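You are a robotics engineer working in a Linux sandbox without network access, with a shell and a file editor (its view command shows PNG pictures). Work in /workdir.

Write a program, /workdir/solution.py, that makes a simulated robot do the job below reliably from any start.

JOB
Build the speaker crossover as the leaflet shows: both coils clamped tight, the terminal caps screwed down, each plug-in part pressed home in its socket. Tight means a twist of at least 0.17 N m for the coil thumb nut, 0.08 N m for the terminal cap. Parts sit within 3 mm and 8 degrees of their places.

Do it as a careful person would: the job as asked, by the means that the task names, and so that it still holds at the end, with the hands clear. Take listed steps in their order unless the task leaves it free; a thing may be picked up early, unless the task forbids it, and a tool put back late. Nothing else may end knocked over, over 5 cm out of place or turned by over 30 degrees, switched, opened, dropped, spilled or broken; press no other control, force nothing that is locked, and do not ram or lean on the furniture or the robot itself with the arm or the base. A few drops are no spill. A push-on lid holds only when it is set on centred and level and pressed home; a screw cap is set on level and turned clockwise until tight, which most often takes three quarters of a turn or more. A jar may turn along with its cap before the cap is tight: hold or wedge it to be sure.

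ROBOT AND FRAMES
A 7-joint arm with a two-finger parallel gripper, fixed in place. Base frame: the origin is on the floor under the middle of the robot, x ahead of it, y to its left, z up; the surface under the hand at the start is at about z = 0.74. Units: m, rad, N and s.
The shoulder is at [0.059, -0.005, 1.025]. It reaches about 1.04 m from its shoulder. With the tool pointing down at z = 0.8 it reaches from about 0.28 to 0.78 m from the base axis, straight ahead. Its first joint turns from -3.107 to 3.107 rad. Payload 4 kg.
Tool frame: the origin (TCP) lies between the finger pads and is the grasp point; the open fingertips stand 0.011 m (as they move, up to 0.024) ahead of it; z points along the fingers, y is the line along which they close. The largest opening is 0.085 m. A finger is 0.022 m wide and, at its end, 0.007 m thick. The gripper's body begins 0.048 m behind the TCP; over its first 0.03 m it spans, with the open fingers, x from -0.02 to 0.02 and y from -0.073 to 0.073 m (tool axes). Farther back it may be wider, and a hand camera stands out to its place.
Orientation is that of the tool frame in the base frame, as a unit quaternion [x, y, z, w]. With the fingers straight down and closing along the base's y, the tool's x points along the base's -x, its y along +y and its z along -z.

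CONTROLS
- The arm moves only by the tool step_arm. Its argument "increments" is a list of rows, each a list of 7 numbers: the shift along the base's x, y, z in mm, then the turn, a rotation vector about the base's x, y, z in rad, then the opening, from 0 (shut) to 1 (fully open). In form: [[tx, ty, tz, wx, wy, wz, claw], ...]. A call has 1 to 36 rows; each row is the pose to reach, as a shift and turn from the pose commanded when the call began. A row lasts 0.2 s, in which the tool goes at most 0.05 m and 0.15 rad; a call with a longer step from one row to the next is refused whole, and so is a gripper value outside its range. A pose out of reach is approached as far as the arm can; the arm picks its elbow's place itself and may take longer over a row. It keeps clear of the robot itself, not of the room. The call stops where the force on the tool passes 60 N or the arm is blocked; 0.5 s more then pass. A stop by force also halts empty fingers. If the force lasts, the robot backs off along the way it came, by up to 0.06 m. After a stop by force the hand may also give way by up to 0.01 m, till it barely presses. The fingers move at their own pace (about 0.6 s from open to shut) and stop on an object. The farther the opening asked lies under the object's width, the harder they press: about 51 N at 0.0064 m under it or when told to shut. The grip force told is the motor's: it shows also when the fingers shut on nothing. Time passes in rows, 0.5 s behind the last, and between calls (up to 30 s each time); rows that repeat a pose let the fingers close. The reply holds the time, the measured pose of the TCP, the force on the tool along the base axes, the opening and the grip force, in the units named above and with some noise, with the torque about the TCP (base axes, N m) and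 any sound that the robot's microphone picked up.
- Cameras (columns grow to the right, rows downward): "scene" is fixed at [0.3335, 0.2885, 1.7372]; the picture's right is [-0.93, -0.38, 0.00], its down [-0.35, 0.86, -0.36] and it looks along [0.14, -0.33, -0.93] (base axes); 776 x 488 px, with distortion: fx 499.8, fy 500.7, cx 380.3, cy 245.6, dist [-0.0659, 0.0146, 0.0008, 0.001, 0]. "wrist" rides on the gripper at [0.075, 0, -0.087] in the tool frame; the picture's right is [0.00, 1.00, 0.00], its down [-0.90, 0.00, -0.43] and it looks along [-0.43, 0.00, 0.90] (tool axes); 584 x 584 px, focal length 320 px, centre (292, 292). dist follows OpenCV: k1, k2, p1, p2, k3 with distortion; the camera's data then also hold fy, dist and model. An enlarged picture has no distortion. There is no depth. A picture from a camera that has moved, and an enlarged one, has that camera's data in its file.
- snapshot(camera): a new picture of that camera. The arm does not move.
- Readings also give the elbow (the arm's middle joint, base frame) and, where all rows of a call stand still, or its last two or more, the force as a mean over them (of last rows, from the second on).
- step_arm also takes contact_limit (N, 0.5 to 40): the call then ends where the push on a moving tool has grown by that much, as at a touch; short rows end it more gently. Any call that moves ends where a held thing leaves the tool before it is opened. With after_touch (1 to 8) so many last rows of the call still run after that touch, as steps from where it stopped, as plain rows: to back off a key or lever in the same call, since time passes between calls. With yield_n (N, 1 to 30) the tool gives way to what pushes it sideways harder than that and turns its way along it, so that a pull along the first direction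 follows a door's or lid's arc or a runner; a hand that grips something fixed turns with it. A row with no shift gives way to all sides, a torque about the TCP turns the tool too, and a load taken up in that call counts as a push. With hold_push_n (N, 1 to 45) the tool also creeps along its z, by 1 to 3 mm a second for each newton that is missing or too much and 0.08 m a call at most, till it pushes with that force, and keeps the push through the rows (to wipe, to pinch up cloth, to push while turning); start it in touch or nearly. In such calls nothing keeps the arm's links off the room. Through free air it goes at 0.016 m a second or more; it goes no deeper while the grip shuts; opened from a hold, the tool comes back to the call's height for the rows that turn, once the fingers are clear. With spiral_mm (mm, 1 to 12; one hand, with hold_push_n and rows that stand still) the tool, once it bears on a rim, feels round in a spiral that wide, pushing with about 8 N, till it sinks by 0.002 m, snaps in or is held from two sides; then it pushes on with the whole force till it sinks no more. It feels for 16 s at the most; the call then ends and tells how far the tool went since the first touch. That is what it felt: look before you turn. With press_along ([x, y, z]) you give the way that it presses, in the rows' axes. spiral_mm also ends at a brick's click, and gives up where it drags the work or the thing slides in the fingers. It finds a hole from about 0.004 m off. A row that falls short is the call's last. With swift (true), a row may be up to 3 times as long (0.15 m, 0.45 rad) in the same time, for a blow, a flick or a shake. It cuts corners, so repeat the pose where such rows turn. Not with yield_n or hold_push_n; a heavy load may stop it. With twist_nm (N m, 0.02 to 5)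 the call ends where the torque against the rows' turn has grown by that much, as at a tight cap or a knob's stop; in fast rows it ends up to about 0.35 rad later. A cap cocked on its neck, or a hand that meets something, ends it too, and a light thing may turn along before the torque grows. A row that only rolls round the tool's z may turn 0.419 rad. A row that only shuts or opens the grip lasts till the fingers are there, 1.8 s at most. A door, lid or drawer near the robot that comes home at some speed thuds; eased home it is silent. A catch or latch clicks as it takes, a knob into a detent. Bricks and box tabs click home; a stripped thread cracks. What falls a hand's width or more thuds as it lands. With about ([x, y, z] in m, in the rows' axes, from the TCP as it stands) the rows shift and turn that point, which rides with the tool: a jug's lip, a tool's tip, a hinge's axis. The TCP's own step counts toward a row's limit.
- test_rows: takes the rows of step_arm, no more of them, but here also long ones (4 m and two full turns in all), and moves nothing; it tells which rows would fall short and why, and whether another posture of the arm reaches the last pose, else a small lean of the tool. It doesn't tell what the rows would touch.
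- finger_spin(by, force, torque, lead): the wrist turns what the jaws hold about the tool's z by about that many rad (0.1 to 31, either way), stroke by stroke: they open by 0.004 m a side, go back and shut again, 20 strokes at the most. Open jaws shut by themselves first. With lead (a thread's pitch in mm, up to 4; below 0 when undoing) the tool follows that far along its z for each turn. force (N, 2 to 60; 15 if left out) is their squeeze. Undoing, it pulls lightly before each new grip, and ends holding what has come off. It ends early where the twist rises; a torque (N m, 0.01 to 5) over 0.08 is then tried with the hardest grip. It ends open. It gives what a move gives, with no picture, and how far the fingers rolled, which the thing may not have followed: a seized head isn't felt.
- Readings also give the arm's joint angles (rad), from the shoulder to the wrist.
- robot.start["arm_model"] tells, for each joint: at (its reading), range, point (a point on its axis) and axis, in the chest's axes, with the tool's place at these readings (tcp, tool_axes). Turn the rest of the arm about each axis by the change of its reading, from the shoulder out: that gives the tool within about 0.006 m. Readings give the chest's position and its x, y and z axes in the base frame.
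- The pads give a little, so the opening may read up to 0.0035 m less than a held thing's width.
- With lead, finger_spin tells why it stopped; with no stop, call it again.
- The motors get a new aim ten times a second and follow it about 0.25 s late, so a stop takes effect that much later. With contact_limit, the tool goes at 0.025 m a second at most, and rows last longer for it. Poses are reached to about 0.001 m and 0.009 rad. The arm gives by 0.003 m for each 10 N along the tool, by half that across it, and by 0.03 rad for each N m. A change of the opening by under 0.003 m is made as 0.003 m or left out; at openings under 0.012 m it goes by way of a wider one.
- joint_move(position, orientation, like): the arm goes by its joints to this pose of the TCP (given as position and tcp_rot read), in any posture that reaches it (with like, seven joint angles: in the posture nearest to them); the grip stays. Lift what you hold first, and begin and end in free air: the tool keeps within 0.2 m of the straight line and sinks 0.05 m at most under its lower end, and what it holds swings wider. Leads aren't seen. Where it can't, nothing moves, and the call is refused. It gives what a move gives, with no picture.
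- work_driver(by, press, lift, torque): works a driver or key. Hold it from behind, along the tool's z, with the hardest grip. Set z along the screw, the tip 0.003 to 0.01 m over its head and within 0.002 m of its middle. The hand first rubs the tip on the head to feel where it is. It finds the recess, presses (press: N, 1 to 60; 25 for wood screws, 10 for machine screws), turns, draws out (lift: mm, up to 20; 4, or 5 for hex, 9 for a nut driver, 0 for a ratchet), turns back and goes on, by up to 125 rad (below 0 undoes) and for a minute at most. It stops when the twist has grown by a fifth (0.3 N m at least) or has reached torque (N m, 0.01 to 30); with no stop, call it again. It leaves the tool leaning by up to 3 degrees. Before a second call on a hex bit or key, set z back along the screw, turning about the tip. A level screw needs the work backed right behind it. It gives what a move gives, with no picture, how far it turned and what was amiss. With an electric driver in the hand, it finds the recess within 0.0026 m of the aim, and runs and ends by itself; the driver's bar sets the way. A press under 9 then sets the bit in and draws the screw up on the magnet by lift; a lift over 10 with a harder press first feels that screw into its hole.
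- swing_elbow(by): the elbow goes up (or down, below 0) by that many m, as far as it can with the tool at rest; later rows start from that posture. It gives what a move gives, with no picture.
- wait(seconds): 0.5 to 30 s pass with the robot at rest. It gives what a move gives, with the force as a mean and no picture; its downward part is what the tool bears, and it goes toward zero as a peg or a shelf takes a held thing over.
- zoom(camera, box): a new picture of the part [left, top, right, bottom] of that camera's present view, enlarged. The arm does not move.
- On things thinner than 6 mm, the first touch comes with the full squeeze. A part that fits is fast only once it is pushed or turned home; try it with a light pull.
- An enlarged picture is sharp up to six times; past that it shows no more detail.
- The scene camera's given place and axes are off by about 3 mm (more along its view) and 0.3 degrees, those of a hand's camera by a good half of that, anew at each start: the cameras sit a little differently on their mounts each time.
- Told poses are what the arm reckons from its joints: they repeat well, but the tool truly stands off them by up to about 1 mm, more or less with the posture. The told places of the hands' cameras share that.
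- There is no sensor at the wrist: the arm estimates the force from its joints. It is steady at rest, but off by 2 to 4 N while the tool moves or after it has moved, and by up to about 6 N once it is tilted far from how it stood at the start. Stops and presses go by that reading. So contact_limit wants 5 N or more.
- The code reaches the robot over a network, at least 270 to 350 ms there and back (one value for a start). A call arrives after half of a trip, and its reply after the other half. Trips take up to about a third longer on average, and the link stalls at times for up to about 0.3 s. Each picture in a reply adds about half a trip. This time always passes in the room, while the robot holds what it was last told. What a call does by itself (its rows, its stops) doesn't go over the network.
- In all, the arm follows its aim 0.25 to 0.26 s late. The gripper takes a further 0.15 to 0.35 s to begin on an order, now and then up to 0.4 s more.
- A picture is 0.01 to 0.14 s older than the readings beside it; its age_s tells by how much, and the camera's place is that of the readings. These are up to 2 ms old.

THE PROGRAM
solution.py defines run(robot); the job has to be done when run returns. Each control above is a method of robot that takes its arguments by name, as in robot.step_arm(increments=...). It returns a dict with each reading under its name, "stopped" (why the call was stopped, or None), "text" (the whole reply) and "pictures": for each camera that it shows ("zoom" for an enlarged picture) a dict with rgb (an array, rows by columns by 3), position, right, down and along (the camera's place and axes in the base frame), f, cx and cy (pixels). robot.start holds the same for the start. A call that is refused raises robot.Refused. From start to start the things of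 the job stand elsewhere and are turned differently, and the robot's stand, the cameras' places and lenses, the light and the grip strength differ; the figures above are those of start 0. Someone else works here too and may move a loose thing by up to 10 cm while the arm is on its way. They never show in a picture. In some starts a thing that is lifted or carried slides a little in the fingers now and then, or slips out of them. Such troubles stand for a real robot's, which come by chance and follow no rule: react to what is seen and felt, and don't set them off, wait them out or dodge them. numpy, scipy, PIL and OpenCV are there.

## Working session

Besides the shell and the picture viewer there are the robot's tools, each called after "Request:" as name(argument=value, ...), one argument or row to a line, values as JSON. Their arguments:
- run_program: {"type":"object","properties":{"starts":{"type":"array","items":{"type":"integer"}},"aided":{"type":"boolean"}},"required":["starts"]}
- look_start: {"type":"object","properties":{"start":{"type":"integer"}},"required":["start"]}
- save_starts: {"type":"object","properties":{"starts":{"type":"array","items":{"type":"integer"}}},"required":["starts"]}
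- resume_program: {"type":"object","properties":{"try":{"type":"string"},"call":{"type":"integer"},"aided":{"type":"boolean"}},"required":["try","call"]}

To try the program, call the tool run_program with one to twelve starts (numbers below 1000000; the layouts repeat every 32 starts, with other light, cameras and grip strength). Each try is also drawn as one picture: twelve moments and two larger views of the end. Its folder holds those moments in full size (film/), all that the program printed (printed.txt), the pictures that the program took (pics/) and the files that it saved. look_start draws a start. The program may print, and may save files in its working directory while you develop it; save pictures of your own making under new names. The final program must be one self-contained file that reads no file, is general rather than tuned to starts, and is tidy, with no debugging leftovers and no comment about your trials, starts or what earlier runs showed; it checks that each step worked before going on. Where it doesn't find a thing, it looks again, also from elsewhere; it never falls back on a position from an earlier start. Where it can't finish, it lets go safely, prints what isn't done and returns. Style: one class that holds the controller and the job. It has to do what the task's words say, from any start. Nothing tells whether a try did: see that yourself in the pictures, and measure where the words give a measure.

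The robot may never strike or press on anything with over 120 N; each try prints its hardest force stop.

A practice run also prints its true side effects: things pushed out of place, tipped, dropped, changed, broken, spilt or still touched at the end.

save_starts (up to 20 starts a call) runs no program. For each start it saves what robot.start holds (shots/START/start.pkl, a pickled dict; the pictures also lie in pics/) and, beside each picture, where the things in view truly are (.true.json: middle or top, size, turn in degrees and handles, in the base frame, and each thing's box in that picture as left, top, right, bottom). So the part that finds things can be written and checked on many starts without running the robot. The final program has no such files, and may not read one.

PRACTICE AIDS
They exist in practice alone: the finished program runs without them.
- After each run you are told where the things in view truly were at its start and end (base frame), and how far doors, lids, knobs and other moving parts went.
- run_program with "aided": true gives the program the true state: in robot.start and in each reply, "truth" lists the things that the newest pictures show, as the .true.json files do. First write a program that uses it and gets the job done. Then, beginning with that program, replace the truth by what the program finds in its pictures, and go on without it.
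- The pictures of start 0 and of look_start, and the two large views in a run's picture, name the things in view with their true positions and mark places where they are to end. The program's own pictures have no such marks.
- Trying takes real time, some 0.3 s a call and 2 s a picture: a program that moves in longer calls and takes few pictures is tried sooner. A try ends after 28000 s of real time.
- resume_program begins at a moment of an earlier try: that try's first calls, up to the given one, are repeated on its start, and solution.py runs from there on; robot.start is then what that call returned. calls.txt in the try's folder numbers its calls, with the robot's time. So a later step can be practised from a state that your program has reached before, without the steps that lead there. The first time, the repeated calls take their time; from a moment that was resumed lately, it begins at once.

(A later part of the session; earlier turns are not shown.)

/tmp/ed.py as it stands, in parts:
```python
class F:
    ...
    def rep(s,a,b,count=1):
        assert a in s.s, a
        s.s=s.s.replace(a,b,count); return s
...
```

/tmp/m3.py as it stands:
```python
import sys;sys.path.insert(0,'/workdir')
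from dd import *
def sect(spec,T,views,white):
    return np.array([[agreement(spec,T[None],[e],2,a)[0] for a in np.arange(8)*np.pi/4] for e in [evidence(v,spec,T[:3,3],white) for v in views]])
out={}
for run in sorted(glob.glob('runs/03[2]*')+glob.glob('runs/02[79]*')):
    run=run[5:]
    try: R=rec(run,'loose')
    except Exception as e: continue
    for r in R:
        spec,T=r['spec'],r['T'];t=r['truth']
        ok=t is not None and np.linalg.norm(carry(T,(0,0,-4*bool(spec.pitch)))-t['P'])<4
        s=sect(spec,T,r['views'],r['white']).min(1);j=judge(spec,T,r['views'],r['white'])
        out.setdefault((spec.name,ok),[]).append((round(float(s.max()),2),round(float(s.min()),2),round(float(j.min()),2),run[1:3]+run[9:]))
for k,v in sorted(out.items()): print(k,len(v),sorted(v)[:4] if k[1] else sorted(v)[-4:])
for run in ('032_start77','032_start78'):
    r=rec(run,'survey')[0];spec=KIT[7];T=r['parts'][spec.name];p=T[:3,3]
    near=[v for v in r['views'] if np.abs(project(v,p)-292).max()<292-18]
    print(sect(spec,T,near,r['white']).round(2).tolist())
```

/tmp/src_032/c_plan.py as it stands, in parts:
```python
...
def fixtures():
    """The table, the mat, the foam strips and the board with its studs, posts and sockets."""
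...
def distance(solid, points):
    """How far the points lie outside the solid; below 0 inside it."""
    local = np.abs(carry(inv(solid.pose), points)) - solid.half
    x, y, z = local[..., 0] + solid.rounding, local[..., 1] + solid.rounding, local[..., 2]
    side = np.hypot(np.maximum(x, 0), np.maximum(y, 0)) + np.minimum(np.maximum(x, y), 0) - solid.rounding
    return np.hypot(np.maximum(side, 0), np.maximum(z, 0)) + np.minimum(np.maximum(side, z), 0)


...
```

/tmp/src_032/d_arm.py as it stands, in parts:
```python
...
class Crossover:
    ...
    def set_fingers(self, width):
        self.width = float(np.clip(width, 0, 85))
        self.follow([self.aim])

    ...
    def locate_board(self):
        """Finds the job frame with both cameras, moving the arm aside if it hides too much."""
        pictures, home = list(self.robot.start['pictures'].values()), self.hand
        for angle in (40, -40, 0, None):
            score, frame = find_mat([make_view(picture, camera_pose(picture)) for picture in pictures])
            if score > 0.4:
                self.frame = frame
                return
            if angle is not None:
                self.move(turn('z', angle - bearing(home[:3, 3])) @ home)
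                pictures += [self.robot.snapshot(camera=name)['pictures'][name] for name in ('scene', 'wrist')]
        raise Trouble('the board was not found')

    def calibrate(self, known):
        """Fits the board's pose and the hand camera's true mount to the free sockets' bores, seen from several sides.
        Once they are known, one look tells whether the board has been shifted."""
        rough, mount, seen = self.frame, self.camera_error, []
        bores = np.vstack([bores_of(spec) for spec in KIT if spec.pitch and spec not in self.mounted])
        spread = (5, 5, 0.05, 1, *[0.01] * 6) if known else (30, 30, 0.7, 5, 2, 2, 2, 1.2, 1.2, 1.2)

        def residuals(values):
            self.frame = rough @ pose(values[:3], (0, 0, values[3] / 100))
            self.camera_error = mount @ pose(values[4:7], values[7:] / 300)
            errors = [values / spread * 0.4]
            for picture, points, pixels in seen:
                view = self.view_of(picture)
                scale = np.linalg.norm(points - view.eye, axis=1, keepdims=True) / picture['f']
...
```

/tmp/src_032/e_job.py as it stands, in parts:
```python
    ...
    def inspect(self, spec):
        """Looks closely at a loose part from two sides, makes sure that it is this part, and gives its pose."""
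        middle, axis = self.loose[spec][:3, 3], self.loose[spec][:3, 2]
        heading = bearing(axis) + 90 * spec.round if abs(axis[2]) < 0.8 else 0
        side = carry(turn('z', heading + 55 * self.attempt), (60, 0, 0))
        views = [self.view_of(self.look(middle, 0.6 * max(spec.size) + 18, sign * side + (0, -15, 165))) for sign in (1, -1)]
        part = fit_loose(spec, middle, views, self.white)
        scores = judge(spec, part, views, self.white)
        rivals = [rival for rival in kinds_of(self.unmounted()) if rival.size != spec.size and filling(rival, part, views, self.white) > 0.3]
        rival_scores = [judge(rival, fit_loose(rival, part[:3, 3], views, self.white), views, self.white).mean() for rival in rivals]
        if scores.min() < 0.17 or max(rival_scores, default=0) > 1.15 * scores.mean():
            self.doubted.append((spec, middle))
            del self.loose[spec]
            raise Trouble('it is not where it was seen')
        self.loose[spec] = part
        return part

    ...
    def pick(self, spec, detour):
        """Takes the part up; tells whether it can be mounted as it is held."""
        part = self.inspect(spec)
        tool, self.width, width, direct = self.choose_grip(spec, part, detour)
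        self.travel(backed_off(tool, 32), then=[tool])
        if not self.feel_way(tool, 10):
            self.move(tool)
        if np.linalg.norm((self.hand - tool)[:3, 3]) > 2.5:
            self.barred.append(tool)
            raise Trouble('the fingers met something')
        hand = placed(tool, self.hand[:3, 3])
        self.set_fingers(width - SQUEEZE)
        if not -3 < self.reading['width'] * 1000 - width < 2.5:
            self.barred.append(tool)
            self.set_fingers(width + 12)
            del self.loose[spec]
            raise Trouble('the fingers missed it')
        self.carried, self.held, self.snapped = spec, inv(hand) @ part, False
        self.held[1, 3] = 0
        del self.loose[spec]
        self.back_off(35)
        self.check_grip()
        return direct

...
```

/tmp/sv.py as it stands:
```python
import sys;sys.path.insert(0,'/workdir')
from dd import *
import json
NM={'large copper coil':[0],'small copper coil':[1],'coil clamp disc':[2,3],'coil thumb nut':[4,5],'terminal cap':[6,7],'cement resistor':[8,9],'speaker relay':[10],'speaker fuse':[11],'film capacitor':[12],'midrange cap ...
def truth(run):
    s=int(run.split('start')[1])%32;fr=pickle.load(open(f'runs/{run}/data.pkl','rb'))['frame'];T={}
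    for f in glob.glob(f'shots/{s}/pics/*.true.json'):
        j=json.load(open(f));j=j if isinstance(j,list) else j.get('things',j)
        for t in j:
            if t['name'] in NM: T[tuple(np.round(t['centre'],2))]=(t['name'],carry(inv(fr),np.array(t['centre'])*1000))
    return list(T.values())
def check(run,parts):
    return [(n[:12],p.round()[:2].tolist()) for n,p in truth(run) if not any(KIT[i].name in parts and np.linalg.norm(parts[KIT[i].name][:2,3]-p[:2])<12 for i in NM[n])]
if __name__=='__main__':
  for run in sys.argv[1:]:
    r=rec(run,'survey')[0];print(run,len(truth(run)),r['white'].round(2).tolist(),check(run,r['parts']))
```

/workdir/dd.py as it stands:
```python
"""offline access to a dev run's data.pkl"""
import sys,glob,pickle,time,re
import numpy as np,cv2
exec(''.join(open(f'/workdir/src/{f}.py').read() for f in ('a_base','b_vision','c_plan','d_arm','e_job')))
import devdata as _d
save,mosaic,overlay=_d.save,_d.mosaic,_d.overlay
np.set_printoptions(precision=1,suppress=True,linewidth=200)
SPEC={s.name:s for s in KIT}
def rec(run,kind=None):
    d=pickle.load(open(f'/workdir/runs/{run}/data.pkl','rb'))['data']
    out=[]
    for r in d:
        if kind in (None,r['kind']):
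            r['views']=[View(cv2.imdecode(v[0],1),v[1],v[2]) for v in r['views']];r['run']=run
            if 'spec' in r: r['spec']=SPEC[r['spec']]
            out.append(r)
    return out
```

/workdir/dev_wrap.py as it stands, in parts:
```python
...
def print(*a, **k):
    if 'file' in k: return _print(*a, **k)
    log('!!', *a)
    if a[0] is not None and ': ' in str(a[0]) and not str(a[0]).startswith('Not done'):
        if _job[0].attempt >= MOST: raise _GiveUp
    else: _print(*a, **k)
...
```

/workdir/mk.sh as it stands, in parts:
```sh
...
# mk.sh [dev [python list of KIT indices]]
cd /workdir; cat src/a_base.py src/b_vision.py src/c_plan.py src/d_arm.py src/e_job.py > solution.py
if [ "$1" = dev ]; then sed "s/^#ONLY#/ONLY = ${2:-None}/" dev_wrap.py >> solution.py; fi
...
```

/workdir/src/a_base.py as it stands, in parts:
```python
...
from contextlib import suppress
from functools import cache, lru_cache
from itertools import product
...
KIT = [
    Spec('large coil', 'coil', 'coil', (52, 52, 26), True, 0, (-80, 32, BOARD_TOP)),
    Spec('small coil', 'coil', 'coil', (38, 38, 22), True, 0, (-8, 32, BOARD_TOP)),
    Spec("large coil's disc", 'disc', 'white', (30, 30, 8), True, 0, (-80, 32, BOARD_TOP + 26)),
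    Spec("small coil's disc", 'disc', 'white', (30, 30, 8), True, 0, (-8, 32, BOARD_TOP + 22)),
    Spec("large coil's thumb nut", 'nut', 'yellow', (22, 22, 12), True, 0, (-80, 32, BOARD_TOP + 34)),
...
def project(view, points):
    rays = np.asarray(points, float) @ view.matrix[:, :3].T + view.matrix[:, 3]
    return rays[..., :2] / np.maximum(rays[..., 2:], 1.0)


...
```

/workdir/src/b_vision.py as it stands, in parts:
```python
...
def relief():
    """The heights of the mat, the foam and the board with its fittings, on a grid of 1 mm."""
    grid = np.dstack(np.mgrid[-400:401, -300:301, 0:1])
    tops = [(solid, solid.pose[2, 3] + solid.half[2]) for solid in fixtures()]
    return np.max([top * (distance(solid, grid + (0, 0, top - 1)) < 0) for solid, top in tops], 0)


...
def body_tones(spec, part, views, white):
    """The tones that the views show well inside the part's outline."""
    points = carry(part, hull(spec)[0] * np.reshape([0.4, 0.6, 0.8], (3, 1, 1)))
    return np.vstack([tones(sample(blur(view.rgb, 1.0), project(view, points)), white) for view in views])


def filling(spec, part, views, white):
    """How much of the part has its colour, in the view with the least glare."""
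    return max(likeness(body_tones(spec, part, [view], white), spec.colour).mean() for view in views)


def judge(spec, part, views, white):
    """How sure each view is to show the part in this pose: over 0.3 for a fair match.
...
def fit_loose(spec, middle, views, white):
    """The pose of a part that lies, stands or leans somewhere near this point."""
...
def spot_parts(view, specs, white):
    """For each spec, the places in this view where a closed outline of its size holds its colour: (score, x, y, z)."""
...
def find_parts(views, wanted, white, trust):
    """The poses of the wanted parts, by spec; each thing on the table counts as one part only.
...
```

```bash
cd /workdir && export OMP_NUM_THREADS=1 && cat > /tmp/e.py <<'E'
import sys;sys.path.insert(0,'/tmp')
from ed import F
with F('src/d_arm.py') as f:
    f.rep("(30, 30, 0.7, 5,","(30, 30, 0.1, 5,")
    f.rep("            if score > 0.4:\n                self.frame = frame","            if score > (0.2 if angle is None else 0.4):\n                self.frame = frame")
with F('src/e_job.py') as f:
    f.rep('''            self.set_fingers(width + 12)
            del self.loose[spec]
''','''            self.set_fingers(width + 12)
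            self.doubted.append((spec, self.loose.pop(spec)[:3, 3]))
''')
    f.rep('''            self.doubted.append((spec, middle))
            del self.loose[spec]
''','''            self.doubted.append((spec, self.loose.pop(spec)[:3, 3]))
''')
E
python /tmp/e.py; cat > /tmp/sv2.py <<'E'
import sys;sys.path.insert(0,'/tmp')
from sv import *
for run in sys.argv[1:]:
    run=run[5:]
    try: r=rec(run,'survey')[0]
    except Exception as e: print(run,'none');continue
    t=time.time();p=find_parts(r['views'],KIT,r['white'],lambda s,q:0 if q[2]>25 and min(distance(x,q) for x in fixtures())<3 or q[1]>215 and abs(q[0])<200 else 0.5**(abs(q[0])>390))
    L=[]
    for i in (8,9):
        if KIT[i] in p:
            near=[v for v in r['views'] if np.abs(project(v,p[KIT[i]][:3,3])-292).max()<266]
            L.append(round(float(np.median(body_tones(KIT[i],p[KIT[i]],near,r['white'])[...,2])),2))
    print(run,len(truth(run)),len(p),round(float(r['white'][2]),2),L,check(run,{s.name:v for s,v in p.items()}),round(time.time()-t),flush=True)
E
(python /tmp/sv2.py runs/032_* runs/029_start{12,19,6} > /tmp/o1 2>&1 &  python /tmp/sv2.py runs/027_* runs/020_start{11,3} runs/019_start18 > /tmp/o2 2>&1; wait); cat /tmp/o1 /tmp/o2
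```

```text
032_start48 15 15 4.92 [0.47, -0.06] [] 23
032_start72 15 15 5.04 [0.32, -0.13] [] 22
032_start74 15 15 5.06 [0.44, 0.05] [] 20
032_start77 15 15 5.24 [0.33, 0.04] [] 23
032_start78 15 15 5.06 [0.35, -0.11] [] 15
032_start82 15 15 5.02 [0.45, 0.04] [] 20
032_start84 15 15 5.28 [0.29, -0.07] [] 23
032_start85 15 15 5.06 [0.5, 0.06] [] 17
029_start12 15 15 5.29 [0.28, 0.01] [] 26
029_start19 15 15 5.03 [0.38, 0.03] [] 20
029_start6 15 15 4.99 [0.47, -0.05] [] 20
027_start0 15 15 5.08 [0.42, -0.05] [] 17
027_start1 15 15 5.13 [0.34, -0.15] [] 21
027_start15 15 15 5.02 [0.41, 0.02] [] 17
027_start2 15 15 5.04 [0.41, -0.06] [('coil clamp d', [103.0, -199.0]), ('terminal cap', [265.0, -90.0]), ('bass capacit', [241.0, 67.0]), ('midrange cap', [190.0, 121.0]), ('film capacit', [306.0, 81.0]), ('cement resis', [150.0, -147.0]), ('speaker fuse', [243.0, -11.0])] 22
027_start4 15 15 4.83 [0.58, 0.08] [('cement resis', [317.0, 96.0])] 23
027_start5 none
027_start7 15 15 5.02 [0.4, -0.05] [] 21
027_start9 15 14 5.01 [0.39, -0.01] [('midrange cap', [233.0, -35.0])] 22
020_start11 15 15 5.03 [0.36, -0.1] [] 19
020_start3 15 15 4.91 [0.52, 0.09] [] 22
019_start18 15 15 4.9 [0.47, 0.05] [] 18
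```

```bash
cd /workdir && export OMP_NUM_THREADS=1 && python /tmp/sv.py 027_start2 027_start4 027_start9; grep calibrated runs/027_start{2,4,9}/log.txt; cat > /tmp/m2.py <<'E'
import sys;sys.path.insert(0,'/workdir')
from dd import *
cases=[('027_start9',13,(233,-35,18))]
tiles=[]
for run,i,p in cases:
    r=rec(run,'survey')[0];spec=KIT[i];p=np.array(p,float) if p else r['parts'][spec.name][:3,3]
    near=[v for v in r['views'] if np.abs(project(v,p)-292).max()<292-18];near=sorted(near,key=lambda v:np.linalg.norm(v.eye-p))[:3]
    T=fit_loose(spec,p,near,r['white'])
    print(run,spec.name,p,T[:3,3],T[:3,2],judge(spec,T,near,r['white']).round(2).tolist(),filling(spec,T,near,r['white']))
    for v in near:
        px=project(v,p)
        f=spot_parts(v,[spec],r['white'])[0]
        print('   ',[(round(float(s),2),round(x),round(y)) for s,x,y,z in f if np.hypot(x-p[0],y-p[1])<20])
        tiles.append(cv2.resize(cv2.getRectSubPix(v.rgb,(140,140),tuple(map(float,px))),(210,210),interpolation=cv2.INTER_CUBIC))
        tiles.append(overlay(v,spec,T,210))
save(tiles,6)
E
python /tmp/m2.py
```

```text
027_start2 15 [0.0, -0.05999999865889549, 5.039999961853027] [('coil clamp d', [103.0, -199.0]), ('terminal cap', [265.0, -90.0]), ('bass capacit', [241.0, 67.0]), ('midrange cap', [190.0, 121.0]), ('film capacit', [306.0, 81.0]), ('cement resis', [150.0, -147.0]), ('speaker fuse', [243.0, -11.0])]
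027_start4 15 [-0.009999999776482582, -0.09000000357627869, 4.829999923706055] [('cement resis', [317.0, 96.0])]
027_start9 15 [0.029999999329447746, -0.09000000357627869, 5.010000228881836] []
runs/027_start2/log.txt:  20.1   calibrated 12 [2.7 -2.8 0.3] -0.84
runs/027_start2/log.txt:1392.3   calibrated 17 [0.1 0.6 0.0] -0.01
runs/027_start2/log.txt:1878.1   calibrated 15 [-0.7 -1.3 0.0] -0.80
runs/027_start2/log.txt:2093.2   calibrated 15 [-0.7 -1.7 0.0] -0.77
runs/027_start2/log.txt:2206.2   calibrated 12 [0.2 -0.6 0.0] -0.04
runs/027_start2/log.txt:2448.7   calibrated 18 [0.4 -3.4 0.0] -0.16
runs/027_start2/log.txt:2907.2   calibrated 25 [0.0 0.0 0.0] 0.00
runs/027_start2/log.txt:3191.6   calibrated 25 [0.0 0.0 0.0] 0.00
runs/027_start2/log.txt:3361.2   calibrated 25 [0.0 0.0 0.0] 0.00
runs/027_start2/log.txt:3520.0   calibrated 25 [0.0 0.0 0.0] 0.00
runs/027_start2/log.txt:3636.1   calibrated 25 [0.0 0.0 0.0] 0.00
runs/027_start2/log.txt:3815.7   calibrated 32 [0.0 0.0 0.0] 0.00
runs/027_start4/log.txt:  19.8   calibrated 12 [-2.0 -2.6 -0.0] -0.76
runs/027_start4/log.txt:2012.3   calibrated 12 [-0.2 -2.5 0.0] -1.16
runs/027_start4/log.txt:2730.3   calibrated 26 [0.0 0.0 0.0] -0.00
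runs/027_start4/log.txt:2899.5   calibrated 26 [0.0 0.0 0.0] -0.00
runs/027_start4/log.txt:3066.4   calibrated 26 [0.0 0.0 0.0] -0.00
runs/027_start4/log.txt:3262.3   calibrated 33 [0.0 0.0 0.0] -0.00
runs/027_start4/log.txt:3432.8   calibrated 25 [0.0 0.0 0.0] -0.00
runs/027_start9/log.txt:  20.1   calibrated 12 [-3.2 -0.9 -0.1] 0.18
runs/027_start9/log.txt:1976.5   calibrated 15 [-0.2 0.6 0.0] -0.07
runs/027_start9/log.txt:2191.3   calibrated 13 [1.4 -1.9 0.0] 0.80
runs/027_start9/log.txt:2548.8   calibrated 15 [-0.2 1.3 0.0] -0.06
runs/027_start9/log.txt:3039.3   calibrated 15 [-0.1 0.5 0.0] -0.17
027_start9 midrange capacitor [233. -35.  18.] [229.1 -30.3  19. ] [-0.8  0.5  0.2] [0.3199999928474426] 0.8604044
    [(0.77, 228, -31)]
```

View /workdir/pics/a.png

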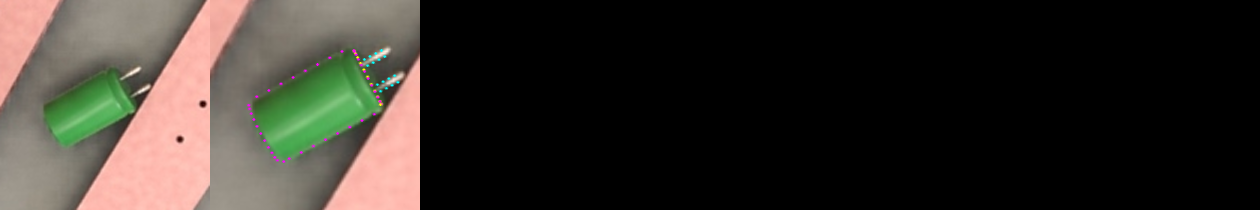

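```bash
cd /workdir && export OMP_NUM_THREADS=1 && sed -i 's/agreement(spec,T\[None\],\[e\],2,a)/agreement(spec,T[None],[e],0,a)/' /tmp/m3.py && python /tmp/m3.py | cut -c1-170; grep calibrated runs/027_start{15,0,1,7,5}/log.txt runs/029*/log.txt
```

```text
('bass capacitor', np.False_) 1 [(-0.05, -0.09, 0.0, '3274')]
('bass capacitor', np.True_) 64 [(0.56, 0.55, 0.45, '2912'), (0.58, 0.39, 0.47, '272'), (0.58, 0.47, 0.5, '272'), (0.58, 0.53, 0.48, '274')]
('black terminal cap', np.False_) 1 [(-0.01, -0.08, 0.0, '272')]
('black terminal cap', np.True_) 16 [(0.37, 0.34, 0.36, '3278'), (0.38, 0.37, 0.29, '3284'), (0.43, 0.32, 0.3, '270'), (0.44, 0.42, 0.32, '277')]
('film capacitor', np.True_) 32 [(0.65, 0.42, 0.38, '2912'), (0.68, 0.67, 0.62, '3277'), (0.7, 0.66, 0.62, '292'), (0.7, 0.66, 0.63, '272')]
('fuse', np.True_) 22 [(0.6, 0.57, 0.57, '3248'), (0.66, 0.66, 0.61, '272'), (0.67, 0.63, 0.64, '3272'), (0.69, 0.55, 0.46, '272')]
('grey resistor', np.True_) 18 [(0.37, 0.23, 0.36, '272'), (0.37, 0.35, 0.46, '270'), (0.43, 0.21, 0.51, '271'), (0.43, 0.33, 0.4, '279')]
('large coil', np.False_) 1 [(-0.08, -0.13, 0.0, '3278')]
('large coil', np.True_) 17 [(0.73, 0.71, 0.4, '274'), (0.76, 0.7, 0.31, '3272'), (0.77, 0.76, 0.4, '272'), (0.78, 0.75, 0.4, '3248')]
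("large coil's disc", np.True_) 17 [(0.82, 0.78, 0.8, '3282'), (0.84, 0.82, 0.67, '272'), (0.86, 0.8, 0.66, '3272'), (0.86, 0.81, 0.71, '3284')]
("large coil's thumb nut", np.True_) 17 [(0.62, 0.59, 0.56, '3282'), (0.62, 0.62, 0.61, '3284'), (0.64, 0.59, 0.52, '274'), (0.65, 0.61, 0.59, '3285')]
('midrange capacitor', np.True_) 57 [(0.47, 0.15, 0.42, '274'), (0.49, 0.45, 0.51, '299'), (0.5, 0.47, 0.42, '2715'), (0.5, 0.47, 0.45, '3285')]
('red terminal cap', np.True_) 15 [(0.64, 0.63, 0.45, '3284'), (0.64, 0.64, 0.65, '3277'), (0.71, 0.68, 0.47, '274'), (0.71, 0.7, 0.51, '3274')]
('relay', np.True_) 47 [(0.62, 0.56, 0.56, '271'), (0.62, 0.56, 0.57, '294'), (0.65, 0.54, 0.49, '291'), (0.65, 0.56, 0.63, '297')]
('small coil', np.True_) 22 [(0.77, 0.69, 0.32, '3248'), (0.8, 0.75, 0.39, '3284'), (0.8, 0.76, 0.5, '274'), (0.8, 0.8, 0.4, '3272')]
("small coil's disc", np.True_) 15 [(0.71, 0.7, 0.62, '274'), (0.83, 0.82, 0.8, '3285'), (0.84, 0.82, 0.73, '3284'), (0.86, 0.77, 0.76, '272')]
("small coil's thumb nut", np.True_) 19 [(0.35, 0.35, 0.5, '279'), (0.57, 0.54, 0.76, '279'), (0.59, 0.54, 0.53, '274'), (0.59, 0.57, 0.6, '3284')]
('white resistor', np.True_) 18 [(0.59, 0.56, 0.73, '3282'), (0.61, 0.3, 0.58, '3272'), (0.61, 0.38, 0.56, '271'), (0.63, 0.41, 0.57, '3248')]
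[[0.8500000238418579, 0.9700000286102295, 1.0099999904632568, 0.27000001072883606, -0.05000000074505806, -0.05000000074505806, -0.05000000074505806, 0.6000000238418579]]
[[0.8299999833106995, 0.9800000190734863, 1.100000023841858, 0.5600000023841858, -0.029999999329447746, -0.019999999552965164, -0.009999999776482582, 0.4099999964237213]]
runs/027_start15/log.txt:  19.4   calibrated 12 [2.2 1.9 -0.2] -0.02
runs/027_start0/log.txt:  20.1   calibrated 12 [-2.9 4.1 0.1] 0.15
runs/027_start0/log.txt:1899.8   calibrated 15 [0.3 0.9 0.0] -0.05
runs/027_start1/log.txt:  20.3   calibrated 12 [0.9 2.0 0.4] -0.56
runs/027_start1/log.txt:2220.8   calibrated 33 [0.0 0.0 0.0] -0.00
runs/027_start1/log.txt:2393.8   calibrated 33 [0.0 0.0 0.0] -0.00
runs/027_start1/log.txt:2578.1   calibrated 33 [0.0 0.0 0.0] -0.00
runs/027_start1/log.txt:2763.9   calibrated 33 [0.0 0.0 0.0] -0.00
runs/027_start1/log.txt:2955.8   calibrated 33 [0.0 0.0 0.0] -0.00
runs/027_start1/log.txt:3147.2   calibrated 29 [0.0 0.0 0.0] -0.00
runs/027_start1/log.txt:3368.5   calibrated 36 [0.0 0.0 0.0] -0.00
runs/027_start1/log.txt:3589.2   calibrated 32 [0.0 0.0 0.0] -0.00
runs/027_start1/log.txt:3786.5   calibrated 32 [0.0 0.0 0.0] -0.00
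runs/027_start1/log.txt:3983.9   calibrated 25 [0.0 0.0 0.0] -0.00
runs/027_start1/log.txt:4163.2   calibrated 25 [0.0 0.0 0.0] -0.00
runs/027_start1/log.txt:4340.3   calibrated 25 [0.0 0.0 0.0] -0.00
runs/027_start1/log.txt:4531.1   calibrated 25 [0.0 0.0 0.0] -0.00
runs/027_start7/log.txt:  19.0   calibrated 12 [4.1 3.7 -0.1] -0.13
runs/027_start7/log.txt:1874.2   calibrated 32 [-0.0 -0.0 0.0] -0.00
runs/027_start7/log.txt:2040.5   calibrated 30 [-0.0 -0.0 0.0] -0.00
runs/027_start7/log.txt:2226.2   calibrated 32 [-0.0 -0.0 0.0] -0.00
runs/027_start7/log.txt:2359.0   calibrated 32 [-0.0 -0.0 0.0] -0.00
runs/027_start7/log.txt:2490.1   calibrated 30 [-0.0 -0.0 0.0] -0.00
runs/027_start7/log.txt:2624.2   calibrated 30 [-0.0 -0.0 0.0] -0.00
runs/027_start7/log.txt:2758.8   calibrated 30 [-0.0 -0.0 0.0] -0.00
runs/027_start5/log.txt:  18.1   calibrated 12 [4.8 0.8 -0.3] -0.34
runs/029_start1/log.txt:  20.3   calibrated 12 [0.9 2.0 0.3] -0.56
runs/029_start12/log.txt:  19.0   calibrated 12 [-1.1 3.0 0.4] -0.19
runs/029_start19/log.txt:  20.0   calibrated 12 [-1.3 -0.2 0.5] -0.45
runs/029_start2/log.txt:  20.1   calibrated 12 [2.7 -2.8 0.2] -0.91
runs/029_start4/log.txt:  19.7   calibrated 12 [-2.0 -2.7 -0.1] -0.79
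runs/029_start6/log.txt:  19.9   calibrated 12 [1.8 -1.0 0.1] -0.05
runs/029_start7/log.txt:  18.9   calibrated 12 [4.0 3.7 0.0] -0.13
runs/029_start9/log.txt:  19.9   calibrated 12 [-3.2 -0.9 -0.2] 0.19
```

```bash
cd /workdir && export OMP_NUM_THREADS=1 && cat > /tmp/e.py <<'E'
import sys;sys.path.insert(0,'/tmp')
from ed import F
with F('src/b_vision.py') as f:
    f.rep("np.max([top * (distance(solid, grid + (0, 0, top - 1)) < 0) for solid, top in tops], 0)","reduce(np.maximum, (top * (distance(solid, grid + (0, 0, top - 1)) < 0) for solid, top in tops))")
with F('src/a_base.py') as f:
    f.rep("import cache, lru_cache","import cache, lru_cache, reduce")
E
python /tmp/e.py; python /tmp/mem.py | sed -n '2p;$p'; python /tmp/sv2.py runs/027_start9 runs/032_start7[78]; ./mk.sh dev
```

```text
relief 168 113
bass capacitor 221 221
027_start9 15 14 5.01 [0.39, -0.01] [('midrange cap', [233.0, -35.0])] 19
032_start77 15 15 5.24 [0.33, 0.04] [] 23
032_start78 15 15 5.06 [0.35, -0.11] [] 18
1685 solution.py
```

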